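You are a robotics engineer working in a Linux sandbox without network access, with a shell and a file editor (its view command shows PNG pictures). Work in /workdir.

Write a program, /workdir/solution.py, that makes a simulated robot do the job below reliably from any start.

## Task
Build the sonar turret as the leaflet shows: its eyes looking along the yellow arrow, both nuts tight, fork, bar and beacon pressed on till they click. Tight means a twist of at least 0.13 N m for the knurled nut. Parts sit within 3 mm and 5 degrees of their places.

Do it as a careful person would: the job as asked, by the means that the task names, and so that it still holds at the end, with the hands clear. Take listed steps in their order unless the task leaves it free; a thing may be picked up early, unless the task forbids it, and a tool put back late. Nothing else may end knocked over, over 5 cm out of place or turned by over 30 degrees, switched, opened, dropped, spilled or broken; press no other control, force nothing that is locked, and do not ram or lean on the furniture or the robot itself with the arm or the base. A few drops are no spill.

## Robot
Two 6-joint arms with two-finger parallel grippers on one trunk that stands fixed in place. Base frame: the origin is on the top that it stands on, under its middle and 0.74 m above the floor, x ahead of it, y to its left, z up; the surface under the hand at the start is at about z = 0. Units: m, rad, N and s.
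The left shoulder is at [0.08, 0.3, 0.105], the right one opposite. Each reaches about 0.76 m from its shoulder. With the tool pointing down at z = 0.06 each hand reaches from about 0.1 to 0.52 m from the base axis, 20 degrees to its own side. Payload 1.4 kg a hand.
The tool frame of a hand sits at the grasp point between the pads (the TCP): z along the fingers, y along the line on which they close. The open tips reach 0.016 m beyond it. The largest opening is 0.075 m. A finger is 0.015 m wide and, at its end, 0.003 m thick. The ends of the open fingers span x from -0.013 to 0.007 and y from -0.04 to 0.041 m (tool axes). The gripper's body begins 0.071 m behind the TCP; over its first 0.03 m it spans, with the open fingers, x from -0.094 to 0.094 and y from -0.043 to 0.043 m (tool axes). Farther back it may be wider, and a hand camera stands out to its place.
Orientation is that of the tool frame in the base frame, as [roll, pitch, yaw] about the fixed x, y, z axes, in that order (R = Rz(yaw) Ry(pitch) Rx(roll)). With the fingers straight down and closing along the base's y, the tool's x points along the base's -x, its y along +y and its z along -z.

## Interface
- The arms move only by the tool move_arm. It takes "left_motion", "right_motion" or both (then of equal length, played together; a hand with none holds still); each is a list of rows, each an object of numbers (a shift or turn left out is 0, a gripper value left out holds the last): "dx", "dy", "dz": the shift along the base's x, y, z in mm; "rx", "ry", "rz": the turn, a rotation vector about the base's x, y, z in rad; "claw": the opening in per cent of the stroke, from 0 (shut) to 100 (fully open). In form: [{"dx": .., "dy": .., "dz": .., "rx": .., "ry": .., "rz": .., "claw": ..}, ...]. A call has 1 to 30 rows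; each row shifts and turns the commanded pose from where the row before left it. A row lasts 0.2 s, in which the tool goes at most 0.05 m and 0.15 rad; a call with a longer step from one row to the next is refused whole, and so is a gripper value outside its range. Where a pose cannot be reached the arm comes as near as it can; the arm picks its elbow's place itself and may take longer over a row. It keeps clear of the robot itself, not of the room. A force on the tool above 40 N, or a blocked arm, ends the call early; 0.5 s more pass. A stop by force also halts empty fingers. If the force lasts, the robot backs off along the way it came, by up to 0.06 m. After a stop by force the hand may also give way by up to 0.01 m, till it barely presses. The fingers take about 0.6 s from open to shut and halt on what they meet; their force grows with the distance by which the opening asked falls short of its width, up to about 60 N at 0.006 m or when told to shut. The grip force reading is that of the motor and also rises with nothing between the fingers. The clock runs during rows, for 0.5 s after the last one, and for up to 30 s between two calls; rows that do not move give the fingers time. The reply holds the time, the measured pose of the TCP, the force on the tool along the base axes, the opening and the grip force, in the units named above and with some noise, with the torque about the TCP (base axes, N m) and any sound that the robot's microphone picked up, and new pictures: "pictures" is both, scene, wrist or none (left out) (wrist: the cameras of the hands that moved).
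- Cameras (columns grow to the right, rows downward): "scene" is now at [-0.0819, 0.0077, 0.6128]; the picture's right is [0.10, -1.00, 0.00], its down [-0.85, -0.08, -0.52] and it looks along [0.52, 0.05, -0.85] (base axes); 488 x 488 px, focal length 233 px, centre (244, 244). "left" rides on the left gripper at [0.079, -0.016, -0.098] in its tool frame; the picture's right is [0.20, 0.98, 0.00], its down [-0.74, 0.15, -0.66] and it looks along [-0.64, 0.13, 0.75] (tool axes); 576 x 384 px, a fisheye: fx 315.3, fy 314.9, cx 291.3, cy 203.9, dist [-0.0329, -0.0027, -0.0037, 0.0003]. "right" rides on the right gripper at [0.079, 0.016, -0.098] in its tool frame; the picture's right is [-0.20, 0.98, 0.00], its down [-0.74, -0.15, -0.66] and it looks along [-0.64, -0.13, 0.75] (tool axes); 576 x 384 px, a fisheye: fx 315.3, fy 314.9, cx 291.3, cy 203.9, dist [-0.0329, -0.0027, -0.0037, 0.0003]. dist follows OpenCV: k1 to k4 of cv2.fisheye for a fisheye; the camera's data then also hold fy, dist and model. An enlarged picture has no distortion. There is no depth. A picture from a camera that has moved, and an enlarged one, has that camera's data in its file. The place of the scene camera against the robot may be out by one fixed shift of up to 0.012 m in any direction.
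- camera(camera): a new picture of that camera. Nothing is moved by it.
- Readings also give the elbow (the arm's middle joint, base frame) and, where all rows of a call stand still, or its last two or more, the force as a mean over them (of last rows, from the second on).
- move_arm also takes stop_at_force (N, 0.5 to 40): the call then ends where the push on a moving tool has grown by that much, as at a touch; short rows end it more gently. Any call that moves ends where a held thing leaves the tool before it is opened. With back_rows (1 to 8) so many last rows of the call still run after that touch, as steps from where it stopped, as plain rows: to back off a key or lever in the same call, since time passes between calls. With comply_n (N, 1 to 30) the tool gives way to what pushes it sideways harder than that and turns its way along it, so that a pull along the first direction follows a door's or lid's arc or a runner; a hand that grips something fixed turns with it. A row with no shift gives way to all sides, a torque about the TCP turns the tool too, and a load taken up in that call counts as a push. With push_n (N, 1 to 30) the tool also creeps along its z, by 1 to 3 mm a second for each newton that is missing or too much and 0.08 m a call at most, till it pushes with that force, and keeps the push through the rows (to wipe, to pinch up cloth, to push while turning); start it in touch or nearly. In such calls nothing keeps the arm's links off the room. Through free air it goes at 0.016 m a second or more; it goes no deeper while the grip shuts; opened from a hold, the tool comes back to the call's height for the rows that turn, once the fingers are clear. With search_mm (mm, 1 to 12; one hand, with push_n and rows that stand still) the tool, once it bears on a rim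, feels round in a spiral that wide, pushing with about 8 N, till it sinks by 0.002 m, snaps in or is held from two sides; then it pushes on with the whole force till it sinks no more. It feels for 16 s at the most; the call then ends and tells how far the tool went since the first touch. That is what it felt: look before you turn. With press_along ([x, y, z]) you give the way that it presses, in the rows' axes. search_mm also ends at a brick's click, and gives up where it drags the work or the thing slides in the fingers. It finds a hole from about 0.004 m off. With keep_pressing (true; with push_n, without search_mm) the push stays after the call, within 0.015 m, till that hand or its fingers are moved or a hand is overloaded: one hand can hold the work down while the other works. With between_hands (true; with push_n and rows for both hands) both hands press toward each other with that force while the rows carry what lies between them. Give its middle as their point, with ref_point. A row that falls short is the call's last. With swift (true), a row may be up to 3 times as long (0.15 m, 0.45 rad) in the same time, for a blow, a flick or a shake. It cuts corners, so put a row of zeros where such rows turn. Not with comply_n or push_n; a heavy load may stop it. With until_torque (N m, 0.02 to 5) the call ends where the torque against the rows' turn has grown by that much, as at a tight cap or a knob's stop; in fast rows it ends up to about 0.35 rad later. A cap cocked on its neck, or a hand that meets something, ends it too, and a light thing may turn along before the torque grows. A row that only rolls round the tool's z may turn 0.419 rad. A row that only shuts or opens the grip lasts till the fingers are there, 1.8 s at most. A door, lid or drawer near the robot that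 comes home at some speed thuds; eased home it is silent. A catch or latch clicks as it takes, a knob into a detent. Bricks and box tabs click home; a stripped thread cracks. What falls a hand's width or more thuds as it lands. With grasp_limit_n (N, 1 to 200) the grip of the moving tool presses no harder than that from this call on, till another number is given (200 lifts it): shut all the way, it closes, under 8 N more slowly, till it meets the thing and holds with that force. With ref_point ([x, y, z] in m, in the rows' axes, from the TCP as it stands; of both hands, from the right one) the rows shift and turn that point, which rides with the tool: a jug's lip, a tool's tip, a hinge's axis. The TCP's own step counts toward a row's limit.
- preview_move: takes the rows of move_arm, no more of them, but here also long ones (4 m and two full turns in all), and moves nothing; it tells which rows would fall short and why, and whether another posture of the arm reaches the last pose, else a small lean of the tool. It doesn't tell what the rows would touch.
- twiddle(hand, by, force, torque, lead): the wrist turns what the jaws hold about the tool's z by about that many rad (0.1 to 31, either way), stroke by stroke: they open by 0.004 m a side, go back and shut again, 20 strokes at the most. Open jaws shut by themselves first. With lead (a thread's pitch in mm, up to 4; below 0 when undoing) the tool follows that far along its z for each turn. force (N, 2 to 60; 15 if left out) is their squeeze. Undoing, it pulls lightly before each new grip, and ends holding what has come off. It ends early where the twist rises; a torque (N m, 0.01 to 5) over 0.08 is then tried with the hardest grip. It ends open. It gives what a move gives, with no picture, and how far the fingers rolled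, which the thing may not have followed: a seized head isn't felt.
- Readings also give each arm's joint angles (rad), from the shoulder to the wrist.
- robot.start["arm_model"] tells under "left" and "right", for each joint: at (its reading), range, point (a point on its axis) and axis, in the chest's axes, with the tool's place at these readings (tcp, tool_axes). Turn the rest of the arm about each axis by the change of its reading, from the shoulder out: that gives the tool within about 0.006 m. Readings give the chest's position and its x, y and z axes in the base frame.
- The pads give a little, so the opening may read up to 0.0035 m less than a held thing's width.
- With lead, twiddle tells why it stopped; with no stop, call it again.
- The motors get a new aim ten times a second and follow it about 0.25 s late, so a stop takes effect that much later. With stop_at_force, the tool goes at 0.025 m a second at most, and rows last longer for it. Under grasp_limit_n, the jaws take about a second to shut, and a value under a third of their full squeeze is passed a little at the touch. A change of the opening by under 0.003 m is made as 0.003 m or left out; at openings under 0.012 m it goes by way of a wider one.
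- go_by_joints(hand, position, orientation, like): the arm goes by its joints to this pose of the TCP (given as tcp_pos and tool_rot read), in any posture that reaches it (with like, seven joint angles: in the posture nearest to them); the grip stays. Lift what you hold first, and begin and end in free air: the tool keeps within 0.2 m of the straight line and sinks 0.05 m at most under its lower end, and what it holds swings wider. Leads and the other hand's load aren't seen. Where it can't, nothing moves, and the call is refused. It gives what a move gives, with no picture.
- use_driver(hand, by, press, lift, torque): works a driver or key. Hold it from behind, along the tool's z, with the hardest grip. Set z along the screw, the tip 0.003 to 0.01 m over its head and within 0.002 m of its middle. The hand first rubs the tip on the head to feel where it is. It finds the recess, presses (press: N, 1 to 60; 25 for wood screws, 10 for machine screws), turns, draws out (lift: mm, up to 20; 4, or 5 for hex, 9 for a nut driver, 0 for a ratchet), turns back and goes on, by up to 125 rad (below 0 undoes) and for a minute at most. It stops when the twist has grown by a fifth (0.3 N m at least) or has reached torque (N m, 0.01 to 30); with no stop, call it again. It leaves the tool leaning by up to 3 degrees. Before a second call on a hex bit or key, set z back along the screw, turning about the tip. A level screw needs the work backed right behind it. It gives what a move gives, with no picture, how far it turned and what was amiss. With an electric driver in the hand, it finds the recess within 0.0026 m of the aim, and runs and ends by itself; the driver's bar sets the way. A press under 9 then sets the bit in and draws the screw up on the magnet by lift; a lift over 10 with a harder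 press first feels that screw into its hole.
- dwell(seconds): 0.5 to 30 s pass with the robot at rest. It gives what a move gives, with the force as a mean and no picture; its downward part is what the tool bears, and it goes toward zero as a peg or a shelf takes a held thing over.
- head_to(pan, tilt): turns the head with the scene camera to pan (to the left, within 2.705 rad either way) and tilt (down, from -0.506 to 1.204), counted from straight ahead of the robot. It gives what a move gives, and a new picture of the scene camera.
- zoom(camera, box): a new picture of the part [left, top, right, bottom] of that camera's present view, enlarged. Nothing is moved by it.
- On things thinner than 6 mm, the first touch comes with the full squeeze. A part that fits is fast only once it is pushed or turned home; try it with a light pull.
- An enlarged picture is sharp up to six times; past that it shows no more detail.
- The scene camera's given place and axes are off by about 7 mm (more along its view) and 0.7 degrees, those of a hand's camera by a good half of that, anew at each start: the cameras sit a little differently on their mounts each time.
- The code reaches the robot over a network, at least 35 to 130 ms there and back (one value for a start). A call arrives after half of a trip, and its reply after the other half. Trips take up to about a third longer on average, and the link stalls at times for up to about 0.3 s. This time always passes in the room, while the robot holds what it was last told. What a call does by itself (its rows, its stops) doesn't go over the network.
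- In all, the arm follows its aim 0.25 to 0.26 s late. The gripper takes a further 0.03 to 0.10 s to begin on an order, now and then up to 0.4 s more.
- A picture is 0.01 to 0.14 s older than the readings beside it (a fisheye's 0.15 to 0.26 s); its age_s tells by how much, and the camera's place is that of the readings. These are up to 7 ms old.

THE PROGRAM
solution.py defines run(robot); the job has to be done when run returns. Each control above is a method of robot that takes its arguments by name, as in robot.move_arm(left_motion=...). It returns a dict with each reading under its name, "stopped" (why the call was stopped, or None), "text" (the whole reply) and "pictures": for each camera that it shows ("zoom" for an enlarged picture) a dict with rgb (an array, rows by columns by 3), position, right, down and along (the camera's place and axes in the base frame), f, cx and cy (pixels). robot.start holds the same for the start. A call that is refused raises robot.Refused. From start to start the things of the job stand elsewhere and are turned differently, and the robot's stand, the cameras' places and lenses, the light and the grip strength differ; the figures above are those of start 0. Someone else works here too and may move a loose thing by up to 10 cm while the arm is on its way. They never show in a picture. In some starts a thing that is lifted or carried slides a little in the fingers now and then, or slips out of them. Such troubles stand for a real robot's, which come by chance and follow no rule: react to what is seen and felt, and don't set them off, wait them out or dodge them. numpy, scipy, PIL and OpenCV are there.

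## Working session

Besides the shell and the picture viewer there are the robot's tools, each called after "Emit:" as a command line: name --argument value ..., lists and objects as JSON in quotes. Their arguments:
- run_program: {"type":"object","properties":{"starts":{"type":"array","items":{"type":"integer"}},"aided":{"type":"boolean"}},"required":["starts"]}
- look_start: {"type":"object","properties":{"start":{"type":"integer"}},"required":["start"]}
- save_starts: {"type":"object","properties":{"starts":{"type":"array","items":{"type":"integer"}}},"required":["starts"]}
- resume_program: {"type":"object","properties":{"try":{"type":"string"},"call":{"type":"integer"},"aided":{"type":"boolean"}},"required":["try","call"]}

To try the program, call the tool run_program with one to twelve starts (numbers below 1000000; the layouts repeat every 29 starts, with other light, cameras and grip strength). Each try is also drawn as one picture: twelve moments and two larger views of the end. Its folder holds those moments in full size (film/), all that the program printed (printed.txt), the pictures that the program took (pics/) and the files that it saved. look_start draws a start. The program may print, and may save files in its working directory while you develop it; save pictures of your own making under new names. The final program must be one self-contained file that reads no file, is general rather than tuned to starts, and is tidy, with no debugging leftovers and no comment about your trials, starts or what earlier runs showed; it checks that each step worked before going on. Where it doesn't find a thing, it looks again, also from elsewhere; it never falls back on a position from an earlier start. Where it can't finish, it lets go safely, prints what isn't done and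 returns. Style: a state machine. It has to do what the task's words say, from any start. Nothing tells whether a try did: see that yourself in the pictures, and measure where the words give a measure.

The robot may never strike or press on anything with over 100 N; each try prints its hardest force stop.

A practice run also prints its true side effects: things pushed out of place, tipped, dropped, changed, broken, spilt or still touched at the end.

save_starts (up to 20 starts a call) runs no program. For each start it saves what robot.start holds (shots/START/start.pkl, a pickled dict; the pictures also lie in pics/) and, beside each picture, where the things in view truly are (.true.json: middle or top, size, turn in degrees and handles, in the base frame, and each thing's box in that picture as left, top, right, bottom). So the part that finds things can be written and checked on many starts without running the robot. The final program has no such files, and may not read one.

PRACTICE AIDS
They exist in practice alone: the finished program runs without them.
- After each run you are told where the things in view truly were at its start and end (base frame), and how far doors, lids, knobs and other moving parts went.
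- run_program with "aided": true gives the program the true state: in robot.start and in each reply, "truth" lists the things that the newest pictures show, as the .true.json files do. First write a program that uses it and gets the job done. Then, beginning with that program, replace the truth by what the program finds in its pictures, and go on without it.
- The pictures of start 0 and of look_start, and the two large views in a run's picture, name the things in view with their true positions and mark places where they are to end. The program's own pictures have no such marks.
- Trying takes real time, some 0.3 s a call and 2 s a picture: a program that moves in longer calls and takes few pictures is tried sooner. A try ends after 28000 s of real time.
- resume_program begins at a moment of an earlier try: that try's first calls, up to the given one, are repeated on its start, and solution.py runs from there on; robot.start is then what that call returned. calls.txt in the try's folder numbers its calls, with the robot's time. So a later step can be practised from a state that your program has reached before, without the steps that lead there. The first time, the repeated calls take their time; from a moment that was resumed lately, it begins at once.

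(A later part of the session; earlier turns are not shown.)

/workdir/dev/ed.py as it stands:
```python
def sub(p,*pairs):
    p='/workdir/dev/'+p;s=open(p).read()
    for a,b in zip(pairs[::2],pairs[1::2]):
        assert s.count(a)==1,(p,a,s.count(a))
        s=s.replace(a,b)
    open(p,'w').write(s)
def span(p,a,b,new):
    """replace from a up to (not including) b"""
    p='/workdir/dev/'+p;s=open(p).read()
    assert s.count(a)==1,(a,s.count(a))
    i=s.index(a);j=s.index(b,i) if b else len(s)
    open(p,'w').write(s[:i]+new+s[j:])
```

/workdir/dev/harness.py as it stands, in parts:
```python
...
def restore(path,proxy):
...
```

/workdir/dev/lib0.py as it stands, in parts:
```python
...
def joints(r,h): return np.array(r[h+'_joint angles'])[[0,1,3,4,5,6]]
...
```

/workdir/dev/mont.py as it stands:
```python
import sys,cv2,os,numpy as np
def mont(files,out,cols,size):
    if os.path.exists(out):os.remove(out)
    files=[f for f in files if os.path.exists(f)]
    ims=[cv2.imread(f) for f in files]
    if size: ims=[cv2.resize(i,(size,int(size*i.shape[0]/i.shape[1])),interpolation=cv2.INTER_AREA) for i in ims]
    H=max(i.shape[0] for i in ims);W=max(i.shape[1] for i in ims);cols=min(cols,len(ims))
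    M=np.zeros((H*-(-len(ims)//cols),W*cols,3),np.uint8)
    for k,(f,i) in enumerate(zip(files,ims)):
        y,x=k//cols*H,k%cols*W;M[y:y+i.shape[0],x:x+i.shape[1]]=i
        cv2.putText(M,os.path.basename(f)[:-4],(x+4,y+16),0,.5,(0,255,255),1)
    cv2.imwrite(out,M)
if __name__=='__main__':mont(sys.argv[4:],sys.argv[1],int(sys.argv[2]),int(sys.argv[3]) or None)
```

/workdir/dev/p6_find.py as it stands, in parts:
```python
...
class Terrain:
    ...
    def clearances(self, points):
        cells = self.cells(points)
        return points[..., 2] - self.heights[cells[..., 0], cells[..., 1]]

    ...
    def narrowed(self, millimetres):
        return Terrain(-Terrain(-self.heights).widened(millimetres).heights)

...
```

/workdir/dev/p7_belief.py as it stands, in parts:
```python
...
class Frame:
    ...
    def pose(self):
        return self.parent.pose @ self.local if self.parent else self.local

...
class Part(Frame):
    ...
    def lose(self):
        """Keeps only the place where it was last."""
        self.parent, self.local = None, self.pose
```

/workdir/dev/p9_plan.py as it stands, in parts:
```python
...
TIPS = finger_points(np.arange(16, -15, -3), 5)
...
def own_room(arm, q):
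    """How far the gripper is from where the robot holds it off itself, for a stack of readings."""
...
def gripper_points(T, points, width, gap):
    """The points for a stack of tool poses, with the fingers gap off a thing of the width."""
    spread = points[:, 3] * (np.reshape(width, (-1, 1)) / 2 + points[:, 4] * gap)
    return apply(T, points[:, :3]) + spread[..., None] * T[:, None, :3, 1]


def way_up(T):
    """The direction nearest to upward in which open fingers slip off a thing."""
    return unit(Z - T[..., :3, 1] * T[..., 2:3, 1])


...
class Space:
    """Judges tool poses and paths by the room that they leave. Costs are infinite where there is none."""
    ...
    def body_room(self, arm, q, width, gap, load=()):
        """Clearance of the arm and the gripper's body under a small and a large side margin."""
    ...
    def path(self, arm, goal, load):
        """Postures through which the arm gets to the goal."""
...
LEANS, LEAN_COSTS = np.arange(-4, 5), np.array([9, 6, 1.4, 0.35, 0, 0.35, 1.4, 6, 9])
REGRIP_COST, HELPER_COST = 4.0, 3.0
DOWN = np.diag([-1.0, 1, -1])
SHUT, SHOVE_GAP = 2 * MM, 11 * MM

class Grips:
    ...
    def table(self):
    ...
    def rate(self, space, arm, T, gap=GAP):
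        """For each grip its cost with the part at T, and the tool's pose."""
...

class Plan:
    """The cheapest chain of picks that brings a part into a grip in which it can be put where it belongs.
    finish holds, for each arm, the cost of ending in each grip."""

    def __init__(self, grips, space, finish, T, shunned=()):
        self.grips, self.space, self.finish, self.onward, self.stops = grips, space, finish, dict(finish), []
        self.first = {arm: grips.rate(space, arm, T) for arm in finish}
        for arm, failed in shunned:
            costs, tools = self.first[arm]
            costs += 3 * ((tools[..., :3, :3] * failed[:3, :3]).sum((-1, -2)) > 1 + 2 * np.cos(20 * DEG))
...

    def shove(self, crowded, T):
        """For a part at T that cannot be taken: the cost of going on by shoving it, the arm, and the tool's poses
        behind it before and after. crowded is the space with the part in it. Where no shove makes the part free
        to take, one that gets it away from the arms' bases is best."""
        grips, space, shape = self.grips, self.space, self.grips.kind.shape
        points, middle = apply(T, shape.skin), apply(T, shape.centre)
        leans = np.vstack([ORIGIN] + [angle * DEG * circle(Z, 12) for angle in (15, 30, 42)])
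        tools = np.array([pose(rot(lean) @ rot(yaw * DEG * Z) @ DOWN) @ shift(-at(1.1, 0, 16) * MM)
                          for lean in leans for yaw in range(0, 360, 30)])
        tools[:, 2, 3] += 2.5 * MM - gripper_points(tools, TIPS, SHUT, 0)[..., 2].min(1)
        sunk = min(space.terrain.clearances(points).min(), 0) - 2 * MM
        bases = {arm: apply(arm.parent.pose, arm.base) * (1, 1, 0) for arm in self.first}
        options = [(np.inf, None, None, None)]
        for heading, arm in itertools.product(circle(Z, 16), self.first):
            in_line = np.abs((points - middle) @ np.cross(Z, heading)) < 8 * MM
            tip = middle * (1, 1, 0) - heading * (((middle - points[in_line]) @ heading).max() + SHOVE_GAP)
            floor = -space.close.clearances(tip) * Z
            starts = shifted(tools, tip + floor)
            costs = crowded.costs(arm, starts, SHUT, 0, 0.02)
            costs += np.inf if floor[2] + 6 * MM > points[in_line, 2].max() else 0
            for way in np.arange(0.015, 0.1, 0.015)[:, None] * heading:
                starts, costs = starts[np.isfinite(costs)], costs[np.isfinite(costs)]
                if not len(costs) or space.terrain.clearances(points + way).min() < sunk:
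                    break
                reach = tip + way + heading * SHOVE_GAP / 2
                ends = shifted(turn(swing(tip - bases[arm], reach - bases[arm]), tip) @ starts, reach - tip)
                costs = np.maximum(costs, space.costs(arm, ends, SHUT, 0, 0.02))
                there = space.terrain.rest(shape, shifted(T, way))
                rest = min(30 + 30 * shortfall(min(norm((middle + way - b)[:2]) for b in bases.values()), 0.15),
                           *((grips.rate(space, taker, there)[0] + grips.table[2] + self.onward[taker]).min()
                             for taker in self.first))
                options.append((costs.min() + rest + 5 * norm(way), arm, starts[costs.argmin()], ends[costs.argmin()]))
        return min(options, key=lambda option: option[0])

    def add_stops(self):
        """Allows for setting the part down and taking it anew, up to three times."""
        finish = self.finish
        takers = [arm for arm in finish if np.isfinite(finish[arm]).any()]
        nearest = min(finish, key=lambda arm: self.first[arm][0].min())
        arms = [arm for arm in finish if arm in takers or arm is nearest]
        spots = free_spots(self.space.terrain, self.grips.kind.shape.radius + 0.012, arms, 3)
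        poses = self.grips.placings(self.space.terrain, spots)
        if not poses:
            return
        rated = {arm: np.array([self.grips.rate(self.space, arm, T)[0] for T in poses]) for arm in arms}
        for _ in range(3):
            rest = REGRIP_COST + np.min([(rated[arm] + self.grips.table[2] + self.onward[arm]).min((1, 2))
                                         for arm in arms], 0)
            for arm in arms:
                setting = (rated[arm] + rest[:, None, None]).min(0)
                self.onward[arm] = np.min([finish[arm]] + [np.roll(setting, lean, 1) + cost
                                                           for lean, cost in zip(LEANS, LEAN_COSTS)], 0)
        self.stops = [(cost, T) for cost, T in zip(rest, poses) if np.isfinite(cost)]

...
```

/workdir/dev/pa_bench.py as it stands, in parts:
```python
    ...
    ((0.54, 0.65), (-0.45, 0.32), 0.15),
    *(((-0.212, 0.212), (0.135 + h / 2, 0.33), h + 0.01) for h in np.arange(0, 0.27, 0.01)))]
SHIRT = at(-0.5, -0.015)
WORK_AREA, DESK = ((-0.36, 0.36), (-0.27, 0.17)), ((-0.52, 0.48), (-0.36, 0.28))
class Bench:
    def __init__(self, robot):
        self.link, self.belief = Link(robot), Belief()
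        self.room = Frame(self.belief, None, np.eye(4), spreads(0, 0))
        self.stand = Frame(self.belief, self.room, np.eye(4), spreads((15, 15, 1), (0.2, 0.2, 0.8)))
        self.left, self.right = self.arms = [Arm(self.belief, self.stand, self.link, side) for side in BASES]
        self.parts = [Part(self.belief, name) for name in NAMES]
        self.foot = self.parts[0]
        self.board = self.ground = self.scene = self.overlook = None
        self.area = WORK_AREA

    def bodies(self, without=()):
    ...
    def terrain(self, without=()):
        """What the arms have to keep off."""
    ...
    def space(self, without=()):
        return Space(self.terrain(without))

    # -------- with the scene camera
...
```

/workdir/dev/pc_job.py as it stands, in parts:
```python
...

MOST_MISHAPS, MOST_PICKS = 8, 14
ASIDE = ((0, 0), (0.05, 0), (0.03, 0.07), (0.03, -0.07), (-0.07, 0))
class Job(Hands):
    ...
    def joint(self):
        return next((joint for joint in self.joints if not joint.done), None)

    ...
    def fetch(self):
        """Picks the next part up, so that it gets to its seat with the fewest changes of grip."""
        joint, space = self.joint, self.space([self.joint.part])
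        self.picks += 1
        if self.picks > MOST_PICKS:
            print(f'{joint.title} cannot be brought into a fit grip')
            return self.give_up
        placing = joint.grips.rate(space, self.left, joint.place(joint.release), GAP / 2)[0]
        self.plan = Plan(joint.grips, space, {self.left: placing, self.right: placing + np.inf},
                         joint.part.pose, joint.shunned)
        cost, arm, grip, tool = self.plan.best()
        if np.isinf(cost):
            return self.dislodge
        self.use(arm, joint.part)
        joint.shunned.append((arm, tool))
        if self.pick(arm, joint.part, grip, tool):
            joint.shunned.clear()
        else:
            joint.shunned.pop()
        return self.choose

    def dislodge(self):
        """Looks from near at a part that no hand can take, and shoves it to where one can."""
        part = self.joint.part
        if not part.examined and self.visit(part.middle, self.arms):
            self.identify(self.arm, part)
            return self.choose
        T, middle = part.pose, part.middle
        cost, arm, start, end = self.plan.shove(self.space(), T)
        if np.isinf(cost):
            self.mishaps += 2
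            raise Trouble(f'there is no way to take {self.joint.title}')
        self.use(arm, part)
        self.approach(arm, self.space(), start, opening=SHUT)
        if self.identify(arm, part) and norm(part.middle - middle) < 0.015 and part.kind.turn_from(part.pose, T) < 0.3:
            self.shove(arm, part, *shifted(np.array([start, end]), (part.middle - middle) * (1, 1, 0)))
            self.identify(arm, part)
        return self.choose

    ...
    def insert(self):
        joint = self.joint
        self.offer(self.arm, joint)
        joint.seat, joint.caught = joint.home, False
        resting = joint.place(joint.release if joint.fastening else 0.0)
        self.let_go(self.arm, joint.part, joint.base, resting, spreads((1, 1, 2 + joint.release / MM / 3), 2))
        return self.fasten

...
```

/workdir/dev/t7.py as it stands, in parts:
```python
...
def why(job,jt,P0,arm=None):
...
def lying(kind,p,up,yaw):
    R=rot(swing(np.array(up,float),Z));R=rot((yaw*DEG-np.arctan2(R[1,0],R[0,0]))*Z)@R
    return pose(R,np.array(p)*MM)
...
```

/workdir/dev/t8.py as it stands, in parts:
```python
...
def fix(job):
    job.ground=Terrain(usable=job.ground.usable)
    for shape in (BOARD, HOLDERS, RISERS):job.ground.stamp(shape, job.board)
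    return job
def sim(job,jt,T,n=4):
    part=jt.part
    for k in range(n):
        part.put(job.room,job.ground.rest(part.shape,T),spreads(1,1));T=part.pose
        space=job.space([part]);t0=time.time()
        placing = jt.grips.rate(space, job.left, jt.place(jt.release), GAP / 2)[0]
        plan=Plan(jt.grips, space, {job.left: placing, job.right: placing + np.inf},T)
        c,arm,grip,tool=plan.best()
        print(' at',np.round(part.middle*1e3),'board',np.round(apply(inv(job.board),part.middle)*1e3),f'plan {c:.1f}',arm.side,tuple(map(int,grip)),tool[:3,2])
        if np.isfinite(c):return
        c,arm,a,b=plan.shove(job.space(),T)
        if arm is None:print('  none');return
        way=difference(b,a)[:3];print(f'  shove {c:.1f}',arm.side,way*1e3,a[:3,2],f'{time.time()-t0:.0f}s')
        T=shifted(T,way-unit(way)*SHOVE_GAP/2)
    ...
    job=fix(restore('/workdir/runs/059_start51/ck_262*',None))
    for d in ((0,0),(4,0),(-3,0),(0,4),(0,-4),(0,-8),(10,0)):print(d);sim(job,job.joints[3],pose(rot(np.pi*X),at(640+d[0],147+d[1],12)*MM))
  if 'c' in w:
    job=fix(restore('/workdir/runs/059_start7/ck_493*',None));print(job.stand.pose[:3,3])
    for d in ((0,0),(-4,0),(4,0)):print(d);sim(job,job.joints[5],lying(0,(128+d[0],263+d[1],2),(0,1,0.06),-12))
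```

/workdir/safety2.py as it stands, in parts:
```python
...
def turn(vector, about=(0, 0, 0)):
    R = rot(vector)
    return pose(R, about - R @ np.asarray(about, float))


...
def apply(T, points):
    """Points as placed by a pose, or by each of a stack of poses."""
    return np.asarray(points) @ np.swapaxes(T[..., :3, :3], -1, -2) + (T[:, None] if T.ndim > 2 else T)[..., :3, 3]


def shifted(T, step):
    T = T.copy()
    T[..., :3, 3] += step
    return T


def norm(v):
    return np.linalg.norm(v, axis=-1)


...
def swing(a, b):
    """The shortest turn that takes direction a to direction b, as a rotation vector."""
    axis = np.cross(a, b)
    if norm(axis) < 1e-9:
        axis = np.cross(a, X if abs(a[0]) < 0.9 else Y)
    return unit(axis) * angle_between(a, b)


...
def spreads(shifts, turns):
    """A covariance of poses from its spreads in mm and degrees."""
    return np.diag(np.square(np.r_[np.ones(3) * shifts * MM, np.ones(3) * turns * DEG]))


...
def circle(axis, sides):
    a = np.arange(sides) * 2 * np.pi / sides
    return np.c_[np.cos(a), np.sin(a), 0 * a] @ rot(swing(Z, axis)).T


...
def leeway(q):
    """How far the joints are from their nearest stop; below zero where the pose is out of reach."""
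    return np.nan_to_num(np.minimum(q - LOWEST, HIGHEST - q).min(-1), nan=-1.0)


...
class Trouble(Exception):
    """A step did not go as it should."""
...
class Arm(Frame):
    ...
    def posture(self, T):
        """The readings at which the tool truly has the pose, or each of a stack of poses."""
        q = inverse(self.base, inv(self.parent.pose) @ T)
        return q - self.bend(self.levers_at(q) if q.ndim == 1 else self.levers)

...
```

```bash
cd /workdir; cat > /tmp/w.py <<'E'
import sys;sys.path.insert(0,'/workdir/dev')
from t8 import *
job=fix(restore('/workdir/runs/059_start51/ck_262*',None))
for x,y in ((-235,150),(-237,161)):
    why(job,job.joints[3],pose(rot(np.pi*X),apply(job.board,at(x,y,12)*MM)))
E
OMP_NUM_THREADS=1 python /tmp/w.py; python dev/mont.py pics/m.png 3 450 runs/059_start51/pics/{267,286,308,314}_zoom.png runs/059_start28/pics/05[5-9]_zoom.png
```

```text
middle in board [-235.  150.    6.] reachable 952 tips ok 0 body ok 28 both 0
[16 12 18] z [ 0.35 -0.61 -0.71] q [-0.17  0.88 -0.47  0.59 -0.57  0.75] tips -2.5 [-218.  136.    8.] body 7 7 [ 95. -32. -96.] [-243.    2.   18.]
[ 4 13 18] z [ 0.35 -0.61 -0.71] q [-0.17  0.88 -0.47  0.59 -0.57  0.75] tips -2.5 [-218.  136.    8.] body 7 7 [ 95. -32. -96.] [-243.    2.   18.]
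[ 4  7 18] z [ 0.35 -0.61 -0.71] q [-0.17  0.88 -0.46  0.59 -0.57  0.75] tips -4.5 [-223.  136.    7.] body 5 5 [ 95. -32. -96.] [-243.    1.   16.]
[16  6 18] z [ 0.35 -0.61 -0.71] q [-0.17  0.88 -0.46  0.59 -0.57  0.75] tips -4.5 [-223.  136.    7.] body 5 5 [ 95. -32. -96.] [-243.    1.   16.]
[16  8 18] z [ 0.35 -0.61 -0.71] q [-0.16  0.87 -0.46  0.59 -0.57  0.75] tips -5.3 [-219.  135.    6.] body 7 7 [ 95. -32. -96.] [-243.   -0.   18.]
[ 4  9 18] z [ 0.35 -0.61 -0.71] q [-0.16  0.87 -0.46  0.59 -0.57  0.75] tips -5.3 [-219.  135.    6.] body 7 7 [ 95. -32. -96.] [-243.   -0.   18.]
[ 5 12 27] z [ 0.1  -0.37 -0.92] q [-0.12  1.2  -1.08  1.3  -0.35 -1.93] tips -5.9 [-226.  135.    5.] body 14 14 [-40.   3. -22.] [-251.   99.   25.]
[17 13 27] z [ 0.1  -0.37 -0.92] q [-0.12  1.2  -1.08  1.3  -0.35 -1.93] tips -5.9 [-226.  135.    5.] body 14 14 [-40.   3. -22.] [-251.   99.   25.]
[ 3  9 18] z [ 0.5  -0.5  -0.71] q [-0.2   0.77 -0.24  0.35 -0.4   0.48] tips -6.4 [-213.  151.   34.] body 7 7 [ 95. -32. -96.] [-204.    3.   18.]
[15  8 18] z [ 0.5  -0.5  -0.71] q [-0.2   0.77 -0.24  0.35 -0.4   0.48] tips -6.4 [-213.  151.   34.] body 7 7 [ 95. -32. -96.] [-204.    3.   18.]
middle in board [-237.  161.    6.] reachable 886 tips ok 18 body ok 8 both 0
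[ 5 12 28] z [ 0.13 -0.48 -0.87] q [-0.09  1.19 -0.99  1.17 -0.48 -1.93] tips -3.2 [-233.  136.    8.] body 5 5 [-97.  45. -52.] [-258.   36.   16.]
[17 13 28] z [ 0.13 -0.48 -0.87] q [-0.09  1.19 -0.99  1.17 -0.48 -1.93] tips -3.2 [-233.  136.    8.] body 5 5 [-97.  45. -52.] [-258.   36.   16.]
[ 4  9 18] z [ 0.35 -0.61 -0.71] q [-0.17  0.92 -0.55  0.62 -0.57  0.75] tips -3.9 [-213.  155.   46.] body 1 1 [-40.  -2. -22.] [-220.  157.   61.]
[16  8 18] z [ 0.35 -0.61 -0.71] q [-0.17  0.92 -0.55  0.62 -0.57  0.75] tips -3.9 [-213.  155.   46.] body 1 1 [-40.  -2. -22.] [-220.  157.   61.]
[ 5  8 28] z [ 0.13 -0.48 -0.87] q [-0.09  1.18 -0.98  1.17 -0.48 -1.93] tips -4.4 [-228.  136.    7.] body 7 7 [-40.   3. -22.] [-255.  107.   18.]
[17  9 28] z [ 0.13 -0.48 -0.87] q [-0.09  1.18 -0.98  1.17 -0.48 -1.93] tips -4.4 [-228.  136.    7.] body 7 7 [-40.   3. -22.] [-255.  107.   18.]
[17 11 28] z [ 0.13 -0.48 -0.87] q [-0.1   1.19 -0.98  1.17 -0.48 -1.93] tips -4.5 [-229.  134.    7.] body 6 6 [-40.   3. -22.] [-253.  109.   17.]
[ 5 10 28] z [ 0.13 -0.48 -0.87] q [-0.1   1.19 -0.98  1.17 -0.48 -1.93] tips -4.5 [-229.  134.    7.] body 6 6 [-40.   3. -22.] [-253.  109.   17.]
[17  7 28] z [ 0.13 -0.48 -0.87] q [-0.09  1.18 -0.97  1.17 -0.48 -1.93] tips -4.9 [-234.  135.    6.] body 5 5 [-40.   3. -22.] [-254.  108.   16.]
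[ 5  6 28] z [ 0.13 -0.48 -0.87] q [-0.09  1.18 -0.97  1.17 -0.48 -1.93] tips -4.9 [-234.  135.    6.] body 5 5 [-40.   3. -22.] [-254.  108.   16.]
```

View /workdir/pics/m.png

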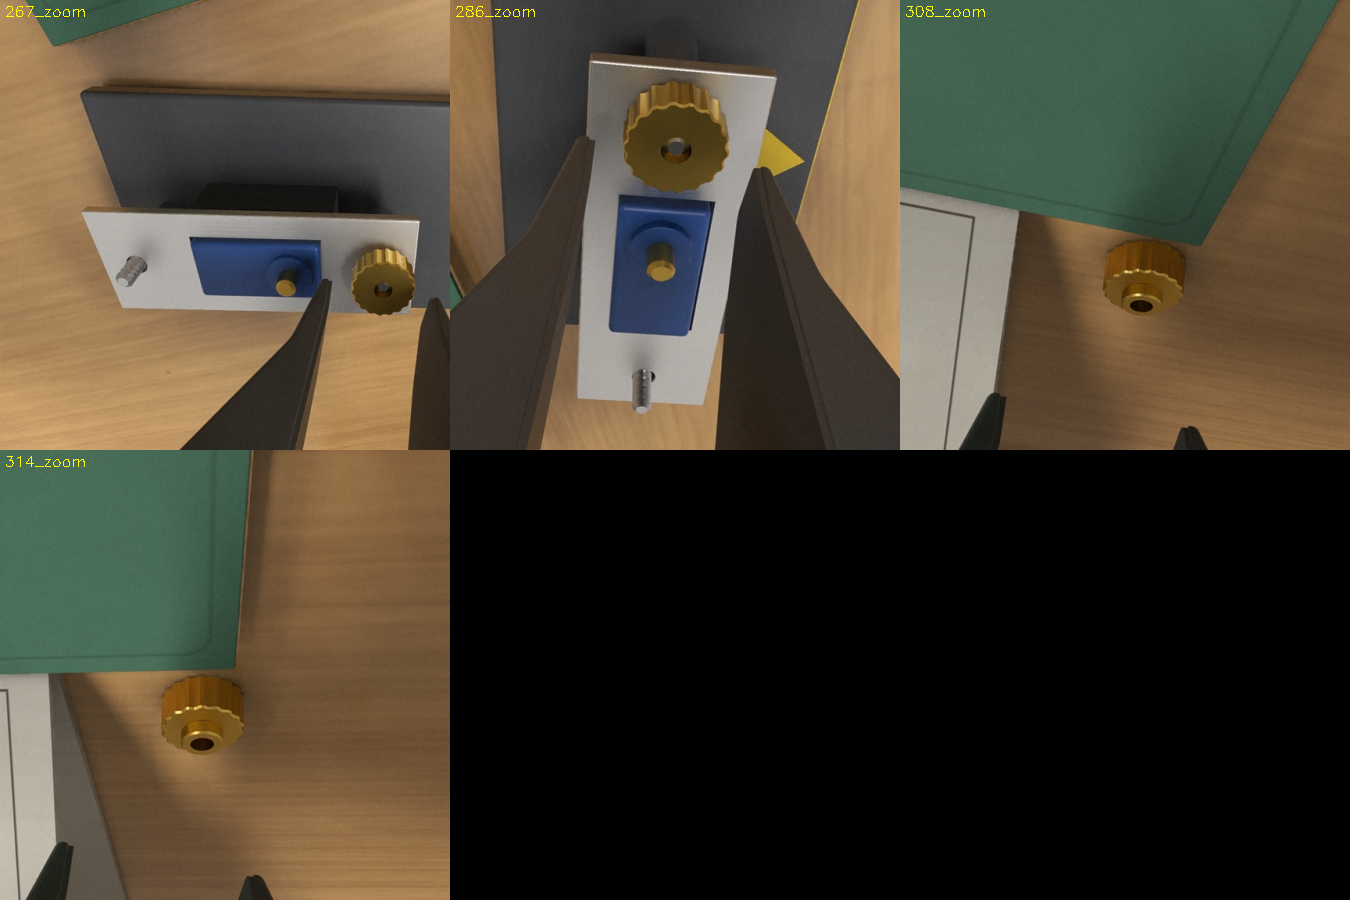

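```bash
cd /workdir/dev; cat > /tmp/e.py <<'E'
from ed import *
span('p9_plan.py',"    def shove(self, crowded, T):","    def add_stops",'''    def shove(self, crowded, T):
        """For a part at T that cannot be taken: the cost of going on by shoving it, the arm, and the tool's poses
        behind it before and after. crowded is the space with the part in it. A shove that does not make the
        part free to take may still get it to a handier distance from the arms' bases."""
        grips, space, shape = self.grips, self.space, self.grips.kind.shape
        points, middle, tools = apply(T, shape.skin), apply(T, shape.centre), shoving_tools()
        sunk = min(space.terrain.clearances(points).min(), 0) - 2 * MM
        bases = {arm: apply(arm.parent.pose, arm.base) * (1, 1, 0) for arm in self.first}

        def awkwardness(point):
            distance = min(norm((point - base)[:2]) for base in bases.values())
            return max(0.15 - distance, distance - 0.5, 0) / 0.15

        options = [(np.inf, None, None, None)]
        for heading, arm in itertools.product(circle(Z, 16), self.first):
            in_line = np.abs((points - middle) @ np.cross(Z, heading)) < 8 * MM
            tip = middle * (1, 1, 0) - heading * (((middle - points[in_line]) @ heading).max() + SHOVE_GAP)
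            floor = -space.close.clearances(tip) * Z
            starts = shifted(tools, tip + floor)
            costs = crowded.costs(arm, starts, SHUT, 0, 0.02) + 3 * (1 - (starts[:, :3, 1] @ heading) ** 2)
            costs += np.inf if floor[2] + 6 * MM > points[in_line, 2].max() else 0
            for way in np.arange(0.015, 0.1, 0.015)[:, None] * heading:
                starts, costs = starts[np.isfinite(costs)], costs[np.isfinite(costs)]
                if not len(costs) or space.terrain.clearances(points + way).min() < sunk:
                    break
                reach = tip + way + heading * SHOVE_GAP / 2
                ends = shifted(turn(swing(tip - bases[arm], reach - bases[arm]), tip) @ starts, reach - tip)
                costs = np.maximum(costs, space.costs(arm, ends, SHUT, 0, 0.02))
                there, gain = space.terrain.rest(shape, shifted(T, way)), awkwardness(middle) - awkwardness(middle + way)
                rest = min(DETOUR_COST * (2 - gain) if gain > 0.04 else np.inf,
                           *((grips.rate(space, taker, there)[0] + grips.table[2] + self.onward[taker]).min()
                             for taker in self.first))
                options.append((costs.min() + rest + 5 * norm(way), arm, starts[costs.argmin()], ends[costs.argmin()]))
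        return min(options, key=lambda option: option[0])

''')
sub('p9_plan.py',
"REGRIP_COST, HELPER_COST = 4.0, 3.0","REGRIP_COST, HELPER_COST, DETOUR_COST = 4.0, 3.0, 35.0",
"SHUT, SHOVE_GAP = 2 * MM, 11 * MM","SHUT, SHOVE_GAP = 2 * MM, 9 * MM",
"class Plan:\n",'''def shoving_tools():
    """Poses of the shut hand, upright and leaning, with the lowest bit of its tips just over the origin."""
    leans = np.vstack([ORIGIN] + [angle * DEG * circle(Z, 12) for angle in (15, 30, 42, 52)])
    tools = np.array([pose(rot(lean) @ rot(yaw * DEG * Z) @ DOWN) for lean in leans for yaw in range(0, 360, 30)])
    for tool, tips in zip(tools, gripper_points(tools, TIPS, SHUT, 0)):
        lowest = tips[:, 2].min()
        tool[:3, 3] = -np.r_[tips[tips[:, 2] < lowest + 3 * MM, :2].mean(0), lowest - 1.5 * MM]
    return tools


class Plan:
''')
sub('pa_bench.py',
"(-0.212, 0.212), (0.135 + h / 2","(-0.21, 0.21), (0.135 + h / 2",
"        self.area = WORK_AREA\n","        self.area, self.boldness = WORK_AREA, 0\n",
"        return Space(self.terrain(without))\n",'''        """Its margins are less by the boldness (mm) while a part is hard to get at."""
        return Space(self.terrain(without).narrowed(self.boldness))
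''')
sub('pc_job.py',
"MOST_MISHAPS, MOST_PICKS = 8, 14","MOST_MISHAPS, MOST_PICKS = 8, 24",
"""            joint.shunned.clear()
""","""            joint.shunned.clear()
            self.boldness = 0
""",
"""        if np.isinf(cost):
            self.mishaps += 2
            raise Trouble(f'there is no way to take""","""        if cost > DETOUR_COST and self.boldness < 4:
            self.boldness += 2
            return self.choose
        if np.isinf(cost):
            part.lose()
            raise Trouble(f'there is no way to take""",
'''"""Looks from near at a part that no hand can take, and shoves it to where one can."""''',
'''"""Looks from near at a part that no hand can take, and shoves it to where one can.
        Where no shove would do, it is tried with less room to spare."""''')
sub('t8.py',"    return job\n","    job.boldness=0\n    for p in job.parts:p.examined=False\n    return job\n",
"    part=jt.part\n    for k","    part=jt.part;job.boldness=0\n    for k","n=4","n=7",
"        if arm is None:","        if c>DETOUR_COST and job.boldness<4:job.boldness+=2;print('  bolder');continue\n        if arm is None:",
"for d in ((0,0),(4,0),(-3,0),(0,4),(0,-4),(0,-8),(10,0)):print(d);sim(job,job.joints[3],pose(rot(np.pi*X),at(640+d[0],147+d[1],12)*MM))",
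"for d in ((-234,156),(-237,161),(-235,150),(-230,152),(-228,160),(-240,148)):print(d);sim(job,job.joints[3],pose(rot(np.pi*X),apply(job.board,at(*d,12)*MM)))",
"((0,0),(-4,0),(4,0)):print(d);sim(job,job.joints[5]","((0,0),(-4,0),(-8,3),(2,6),(-4,-10),(-6,10)):print(d);sim(job,job.joints[5]")
E
PYTHONPATH=. python /tmp/e.py && cd .. && OMP_NUM_THREADS=1 python dev/t8.py bc
```

```text
(-234, 156)Traceback (most recent call last):
  File "/workdir/dev/t8.py", line 31, in <module>
    for d in ((-234,156),(-237,161),(-235,150),(-230,152),(-228,160),(-240,148)):print(d);sim(job,job.joints[3],pose(rot(np.pi*X),apply(job.board,at(*d,12)*MM)))
                                                                                          ~~~^^^^^^^^^^^^^^^^^^^^^^^^^^^^^^^^^^^^^^^^^^^^^^^^^^^^^^^^^^^^^^^^^^^^
  File "/workdir/dev/t8.py", line 15, in sim
    plan=Plan(jt.grips, space, {job.left: placing, job.right: placing + np.inf},T)
  File "/workdir/dev/p9_plan.py", line 283, in __init__
    self.add_stops()
    ~~~~~~~~~~~~~~^^
  File "/workdir/dev/p9_plan.py", line 335, in add_stops
    spots = free_spots(self.space.terrain, self.grips.kind.shape.radius + 0.012, arms, 3)
  File "/workdir/dev/p9_plan.py", line 246, in free_spots
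    level = ~rough & (coarse < BOARD_TOP + MM) & terrain.usable[::4, ::4]
                                                 ~~~~~~~~~~~~~~^^^^^^^^^^
TypeError: 'NoneType' object is not subscriptable
```

```bash
cd /workdir; sed -i 's/return Terrain(-Terrain(-self.heights).widened(millimetres).heights)/return Terrain(-Terrain(-self.heights).widened(millimetres).heights, self.usable)/' dev/p6_find.py; OMP_NUM_THREADS=1 python dev/t8.py bc
```

```text
(-234, 156)
 at [634. 141.   6.] board [-234.  156.    6.] plan 12.3 left (8, 18) [ 0.35 -0.61 -0.71]
(-237, 161)
 at [640. 139.   6.] board [-237.  161.    6.] plan inf left (0, 0) [0. 0. 1.]
  shove 14.0 left [17.88  7.44  0.  ] [ 0.33 -0.58 -0.74] 6s
 at [654. 145.   6.] board [-251.  167.    6.] plan 9.4 left (12, 18) [ 0.35 -0.61 -0.71]
(-235, 150)
 at [631. 145.   6.] board [-235.  150.    6.] plan 12.2 left (8, 18) [ 0.5  -0.5  -0.71]
(-230, 152)
 at [629. 141.   6.] board [-230.  152.    6.] plan inf left (0, 0) [0. 0. 1.]
  bolder
 at [629. 141.   6.] board [-230.  152.    6.] plan inf left (0, 0) [0. 0. 1.]
  bolder
 at [629. 141.   6.] board [-230.  152.    6.] plan 10.8 left (11, 18) [ 0.18 -0.68 -0.71]
(-228, 160)
 at [633. 133.   6.] board [-228.  160.    6.] plan inf left (0, 0) [0. 0. 1.]
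  bolder
 at [633. 133.   6.] board [-228.  160.    6.] plan inf left (0, 0) [0. 0. 1.]
  shove 17.3 left [-7.65 17.93  0.  ] [ 0.33 -0.58 -0.74] 5s
 at [627. 147.   6.] board [-234.  146.    6.] plan 11.0 left (13, 18) [ 0.5  -0.5  -0.71]
(-240, 148)
 at [633. 150.   6.] board [-240.  148.    6.] plan 11.1 left (12, 18) [ 0.5  -0.5  -0.71]
[-0.01 -0.   -0.  ]
(0, 0)
 at [125. 250.   8.] board [ -10. -155.    8.] plan inf left (0, 0) [ 0.21  0.98 -0.06]
  bolder
 at [125. 250.   8.] board [ -10. -155.    8.] plan inf left (0, 0) [ 0.21  0.98 -0.06]
  bolder
 at [125. 250.   8.] board [ -10. -155.    8.] plan inf left (0, 0) [ 0.21  0.98 -0.06]
  shove 76.2 right [-13.11 -31.84   0.  ] [ 0.    0.67 -0.74] 2s
 at [114. 222.   8.] board [  18. -167.    8.] plan inf left (0, 0) [ 0.21  0.98 -0.06]
  shove 10.3 right [ -0.07 -49.51   0.  ] [ 0.    0.5  -0.87] 3s
 at [114. 177.   8.] board [  63. -167.    8.] plan 5.3 left (0, 39) [ 0.07  0.32 -0.95]
(-4, 0)
 at [121. 250.   8.] board [ -10. -159.    8.] plan inf left (0, 0) [ 0.21  0.98 -0.06]
  bolder
 at [121. 250.   8.] board [ -10. -159.    8.] plan inf left (0, 0) [ 0.21  0.98 -0.06]
  bolder
 at [121. 250.   8.] board [ -10. -159.    8.] plan inf left (0, 0) [ 0.21  0.98 -0.06]
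  shove 76.0 left [-13.39 -34.57   0.  ] [-0.5   0.   -0.87] 2s
 at [109. 219.   8.] board [  20. -171.    8.] plan inf left (0, 0) [ 0.21  0.98 -0.06]
  shove 11.1 right [ -0.07 -49.51   0.  ] [ 0.    0.5  -0.87] 2s
 at [109. 174.   8.] board [  65. -171.    8.] plan 5.3 left (0, 39) [ 0.07  0.32 -0.95]
(-8, 3)
 at [117. 253.   8.] board [ -13. -163.    8.] plan inf left (0, 0) [ 0.21  0.98 -0.06]
  bolder
 at [117. 253.   8.] board [ -13. -163.    8.] plan inf left (0, 0) [ 0.21  0.98 -0.06]
  bolder
 at [117. 253.   8.] board [ -13. -163.    8.] plan inf left (0, 0) [ 0.21  0.98 -0.06]
  none
(2, 6)
 at [127. 256.  19.] board [ -16. -153.   19.] plan inf left (0, 0) [ 0.21  0.98 -0.06]
  bolder
 at [127. 256.  19.] board [ -16. -153.   19.] plan inf left (0, 0) [ 0.21  0.98 -0.06]
  bolder
 at [127. 256.  19.] board [ -16. -153.   19.] plan inf left (0, 0) [ 0.21  0.98 -0.06]
  shove 16.4 right [18.81 45.69  0.  ] [ 0.    0.67 -0.74] 2s
 at [144. 297.  19.] board [ -58. -136.   19.] plan 10.9 left (5, 16) [-0.11 -0.54 -0.83]
(-4, -10)
 at [121. 240.   8.] board [  -0. -159.    8.] plan inf left (0, 0) [ 0.21  0.98 -0.06]
  bolder
 at [121. 240.   8.] board [  -0. -159.    8.] plan inf left (0, 0) [ 0.21  0.98 -0.06]
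  bolder
 at [121. 240.   8.] board [  -0. -159.    8.] plan inf left (0, 0) [ 0.21  0.98 -0.06]
  shove 74.2 right [-13.11 -31.84   0.  ] [ 0.    0.67 -0.74] 2s
 at [110. 212.   8.] board [  28. -171.    8.] plan inf left (0, 0) [ 0.21  0.98 -0.06]
  shove 9.9 left [ -0.97 -49.62   0.  ] [ 0.    0.26 -0.97] 3s
 at [109. 167.   8.] board [  73. -172.    8.] plan 5.6 left (0, 38) [ 0.04  0.2  -0.98]
(-6, 10)
 at [119. 260.   8.] board [ -20. -161.    8.] plan inf left (0, 0) [ 0.21  0.98 -0.06]
  bolder
 at [119. 260.   8.] board [ -20. -161.    8.] plan inf left (0, 0) [ 0.21  0.98 -0.06]
  bolder
 at [119. 260.   8.] board [ -20. -161.    8.] plan inf left (0, 0) [ 0.21  0.98 -0.06]
  none
```

```bash
cd /workdir; ls runs/059_start7/fits | awk -F_ '$1>=494 && $1<=535' | tr '\n' ' '; python - <<'E'
import cv2
im=cv2.imread('/workdir/runs/059_start7/survey011.jpg');print(im.shape)
cv2.imwrite('/tmp/a.png',im)
E
python dev/mont.py pics/m.png 2 650 /tmp/a.png runs/059_start7/fits/495*.jpg runs/059_start7/fits/516*sensor.jpg runs/059_start7/fits/524*.jpg
```

```text
495_4sensor.jpg 498_5fingers.jpg 499_6sensor.jpg 499_6sensor.pk 502_7fingers.jpg 503_8sensor.jpg 506_9fingers.jpg 507_0sensor.jpg 510_1sensor.jpg 513_2sensor.jpg 516_3sensor.jpg 524_4sensor.jpg 527_5sensor.jpg 529_6sensor.jpg 532_7sensor.jpg 535_8sensor.jpg (1441, 1442, 3)
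```

View /workdir/pics/m.png

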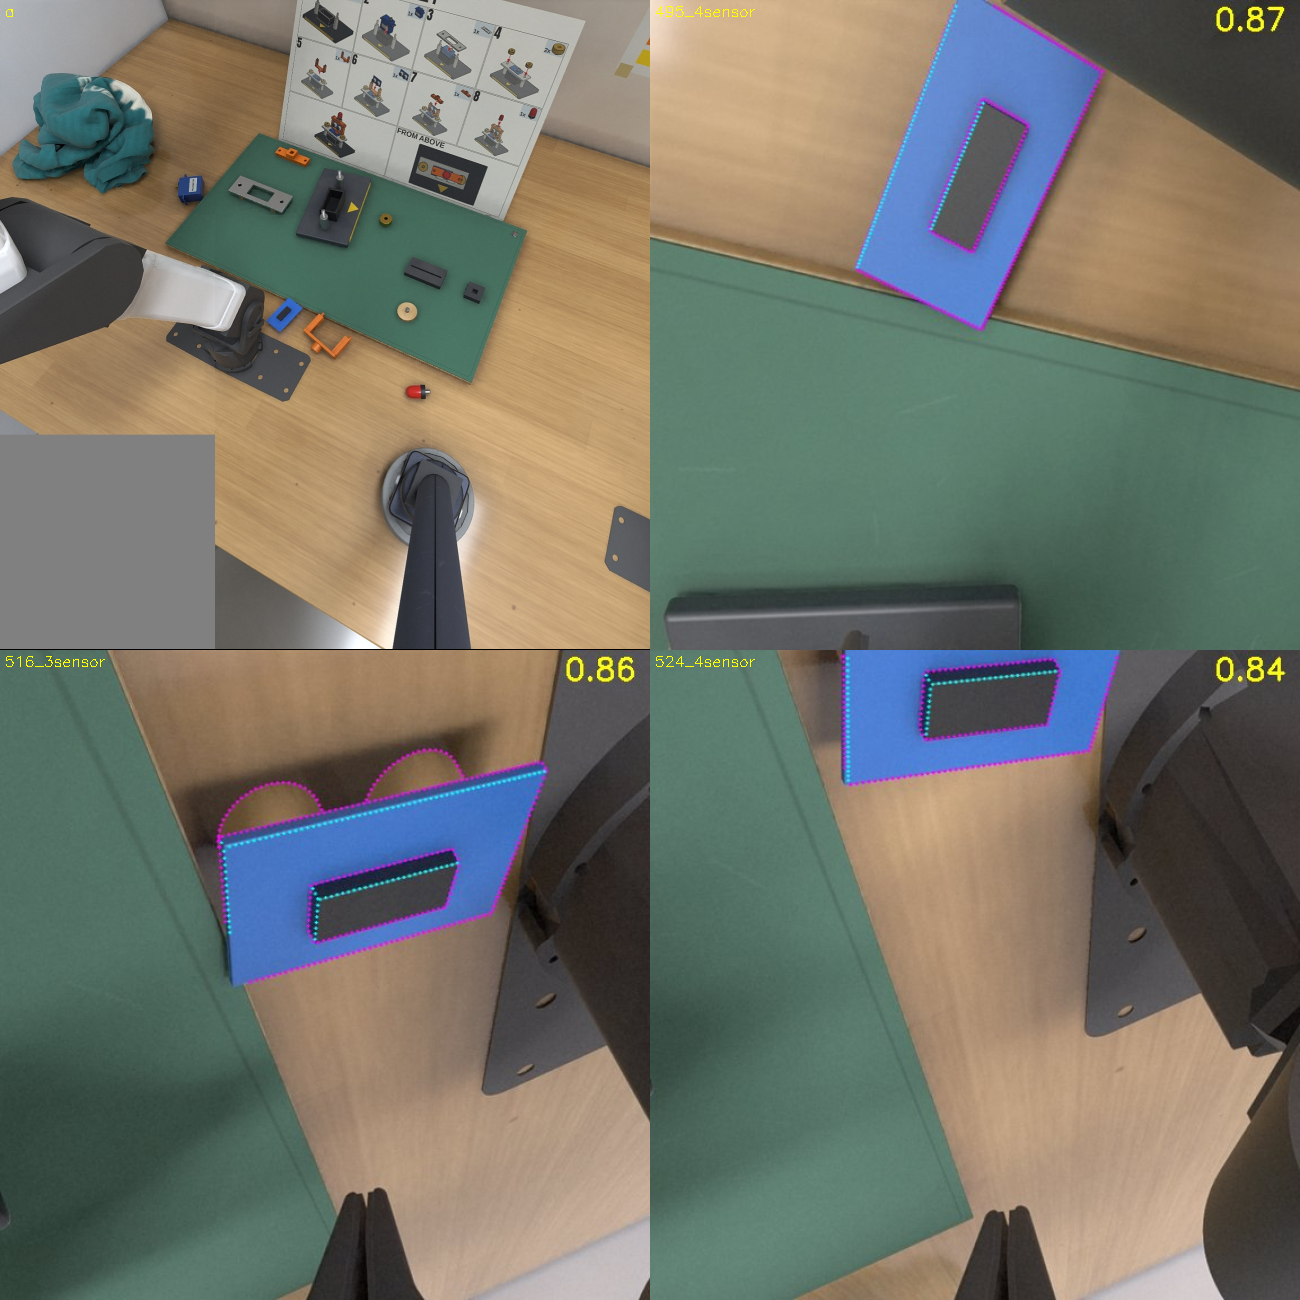

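```bash
cd /workdir; cat > /tmp/w.py <<'E'
import sys;sys.path.insert(0,'/workdir/dev')
from t8 import *
job=fix(restore('/workdir/runs/059_start7/ck_493*',None));jt=job.joints[5];part=jt.part
print(apply(job.stand.pose,job.left.base),pp(job.board))
job.boldness=4
T=job.ground.narrowed(4).rest(part.shape,lying(0,(122,273,2),(0,1,0.06),-12));part.put(job.room,T,spreads(1,1));print(part.middle)
space=job.space([part]);crowded=job.space();points,middle,tools=apply(T,part.shape.skin),part.middle,shoving_tools()
for heading in circle(Z,16)[10:15]:
  for arm in job.arms:
    in_line = np.abs((points - middle) @ np.cross(Z, heading)) < 8 * MM
    tip = middle * (1, 1, 0) - heading * (((middle - points[in_line]) @ heading).max() + SHOVE_GAP)
    floor = -space.close.clearances(tip) * Z
    P=shifted(tools,tip+floor);P=P[(P[:,2,2]<-.2)&(np.abs(P[:,2,1])<.7)]
    q=arm.posture(P);m=np.minimum(leeway(q),leeway(arm.posture(shifted(P,.015*Z))))>.04;P,q=P[m],q[m]
    if not len(P):print(heading,arm.side,'unreach');continue
    tips=gripper_points(P,TIPS,SHUT,0);tc=np.minimum(crowded.tight.clearances(tips),crowded.tight.clearances(tips+12*MM*way_up(P)[:,None])).min(1)
    B=gripper_points(P,BODY,SHUT,0);cl=crowded.near.clearances(B).min(1);own=own_room(arm,q)
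    oth=norm((B-apply(arm.parent.pose,arm.base*(1,-1,1)))[...,:2]).min(1)-.06;room=crowded.body_room(arm,q,SHUT,0)[0]
    print(heading,arm.side,'tip',tip*1e3,floor[2],len(P))
    for k in np.argsort(-np.minimum(tc,room))[:3]:print('    z',P[k,:3,2],'y',P[k,:3,1],f'tips {tc[k]*1e3:.0f} terr {cl[k]*1e3:.0f} own {own[k]*1e3:.0f} other {oth[k]*1e3:.0f} room {room[k]*1e3:.0f}')
E
OMP_NUM_THREADS=1 python /tmp/w.py
```

```text
[0.05 0.3  0.1 ] [280. 240.  -0.] up[0. 0. 1.] yaw -90
[0.12 0.26 0.01]
[-0.71 -0.71  0.  ] left tip [140.58 280.98   0.  ] -0.0 399
    z [-0.26  0.   -0.97] y [ 0.97 -0.   -0.26] tips 1 terr 25 own 2 other 430 room 2
    z [-0.43  0.25 -0.87] y [-0.9  -0.06  0.43] tips 0 terr 7 own 8 other 407 room 7
    z [-0.43 -0.25 -0.87] y [ 0.9  -0.06 -0.43] tips 0 terr 7 own 10 other 453 room 7
[-0.71 -0.71  0.  ] right tip [140.58 280.98   0.  ] -0.0 76
    z [-0.33  0.58 -0.74] y [-0.94 -0.11  0.33] tips -1 terr 13 own 19 other 15 room 13
    z [ 0.    0.79 -0.62] y [-0.87  0.31  0.39] tips -1 terr -1 own 12 other 13 room -1
    z [ 0.    0.67 -0.74] y [-0.87  0.37  0.33] tips -3 terr 16 own 10 other 5 room 5
[-0.38 -0.92  0.  ] left tip [128.4 281.9   0. ] -0.0 387
    z [-0.5   0.   -0.87] y [-0.87  0.    0.5 ] tips 2 terr 16 own 3 other 436 room 3
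    z [-0.43  0.25 -0.87] y [-0.75  0.43  0.5 ] tips 2 terr 5 own 13 other 403 room 5
    z [-0.58 -0.33 -0.74] y [ 0.81 -0.11 -0.58] tips 2 terr 7 own 12 other 464 room 7
[-0.38 -0.92  0.  ] right tip [128.4 281.9   0. ] -0.0 74
    z [-0.33  0.58 -0.74] y [-0.75  0.31  0.58] tips 2 terr 4 own 20 other 14 room 4
    z [-0.33  0.58 -0.74] y [-0.94 -0.11  0.33] tips 2 terr 13 own 7 other 3 room 3
    z [ 0.    0.79 -0.62] y [-0.87  0.31  0.39] tips -1 terr -1 own 5 other 3 room -1
[-0. -1.  0.] left tip [119.14 283.91   0.  ] -0.0 377
    z [-0.43  0.25 -0.87] y [-0.75  0.43  0.5 ] tips 2 terr 16 own 4 other 403 room 4
    z [-0.33  0.58 -0.74] y [-0.75  0.31  0.58] tips 2 terr 10 own 4 other 375 room 4
    z [-0.58 -0.33 -0.74] y [ 0.81 -0.11 -0.58] tips 2 terr 11 own 3 other 464 room 3
[-0. -1.  0.] right tip [119.14 283.91   0.  ] -0.0 71
    z [-0.33  0.58 -0.74] y [-0.75  0.31  0.58] tips 2 terr 10 own 11 other 6 room 6
    z [ 0.    0.79 -0.62] y [-0.5   0.53  0.68] tips -3 terr -5 own -2 other -3 room -5
    z [ 0.    0.67 -0.74] y [0.   0.74 0.67] tips -3 terr -6 own 9 other 2 room -6
[ 0.38 -0.92  0.  ] left tip [107.46 287.73   0.  ] -0.0 363
    z [-0.68 -0.39 -0.62] y [ 0.71 -0.17 -0.68] tips 2 terr -3 own -3 other 476 room -3
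    z [-0.39  0.68 -0.62] y [-0.7   0.21  0.68] tips 1 terr -3 own 2 other 372 room -3
    z [-0.67  0.   -0.74] y [-0.74  0.    0.67] tips 1 terr 13 own -5 other 442 room -5
[ 0.38 -0.92  0.  ] right tip [107.46 287.73   0.  ] -0.0 71
    z [-0.39  0.68 -0.62] y [-0.7   0.21  0.68] tips 1 terr -3 own 1 other 6 room -3
    z [-0.39  0.68 -0.62] y [-0.9  -0.17  0.39] tips 2 terr -61 own -5 other -7 room -61
    z [-0.33  0.58 -0.74] y [-0.94 -0.11  0.33] tips 2 terr -87 own -15 other -18 room -87
[ 0.71 -0.71  0.  ] left unreach
[ 0.71 -0.71  0.  ] right tip [ 93.82 284.86   0.  ] 0.17000000178813934 25
    z [-0.39  0.68 -0.62] y [0.17 0.71 0.68] tips 2 terr 22 own 51 other -15 room -15
    z [ 0.    0.79 -0.62] y [-0.5   0.53  0.68] tips 2 terr 30 own 63 other -17 room -17
    z [ 0.    0.67 -0.74] y [0.   0.74 0.67] tips 2 terr 30 own 59 other -21 room -21
```

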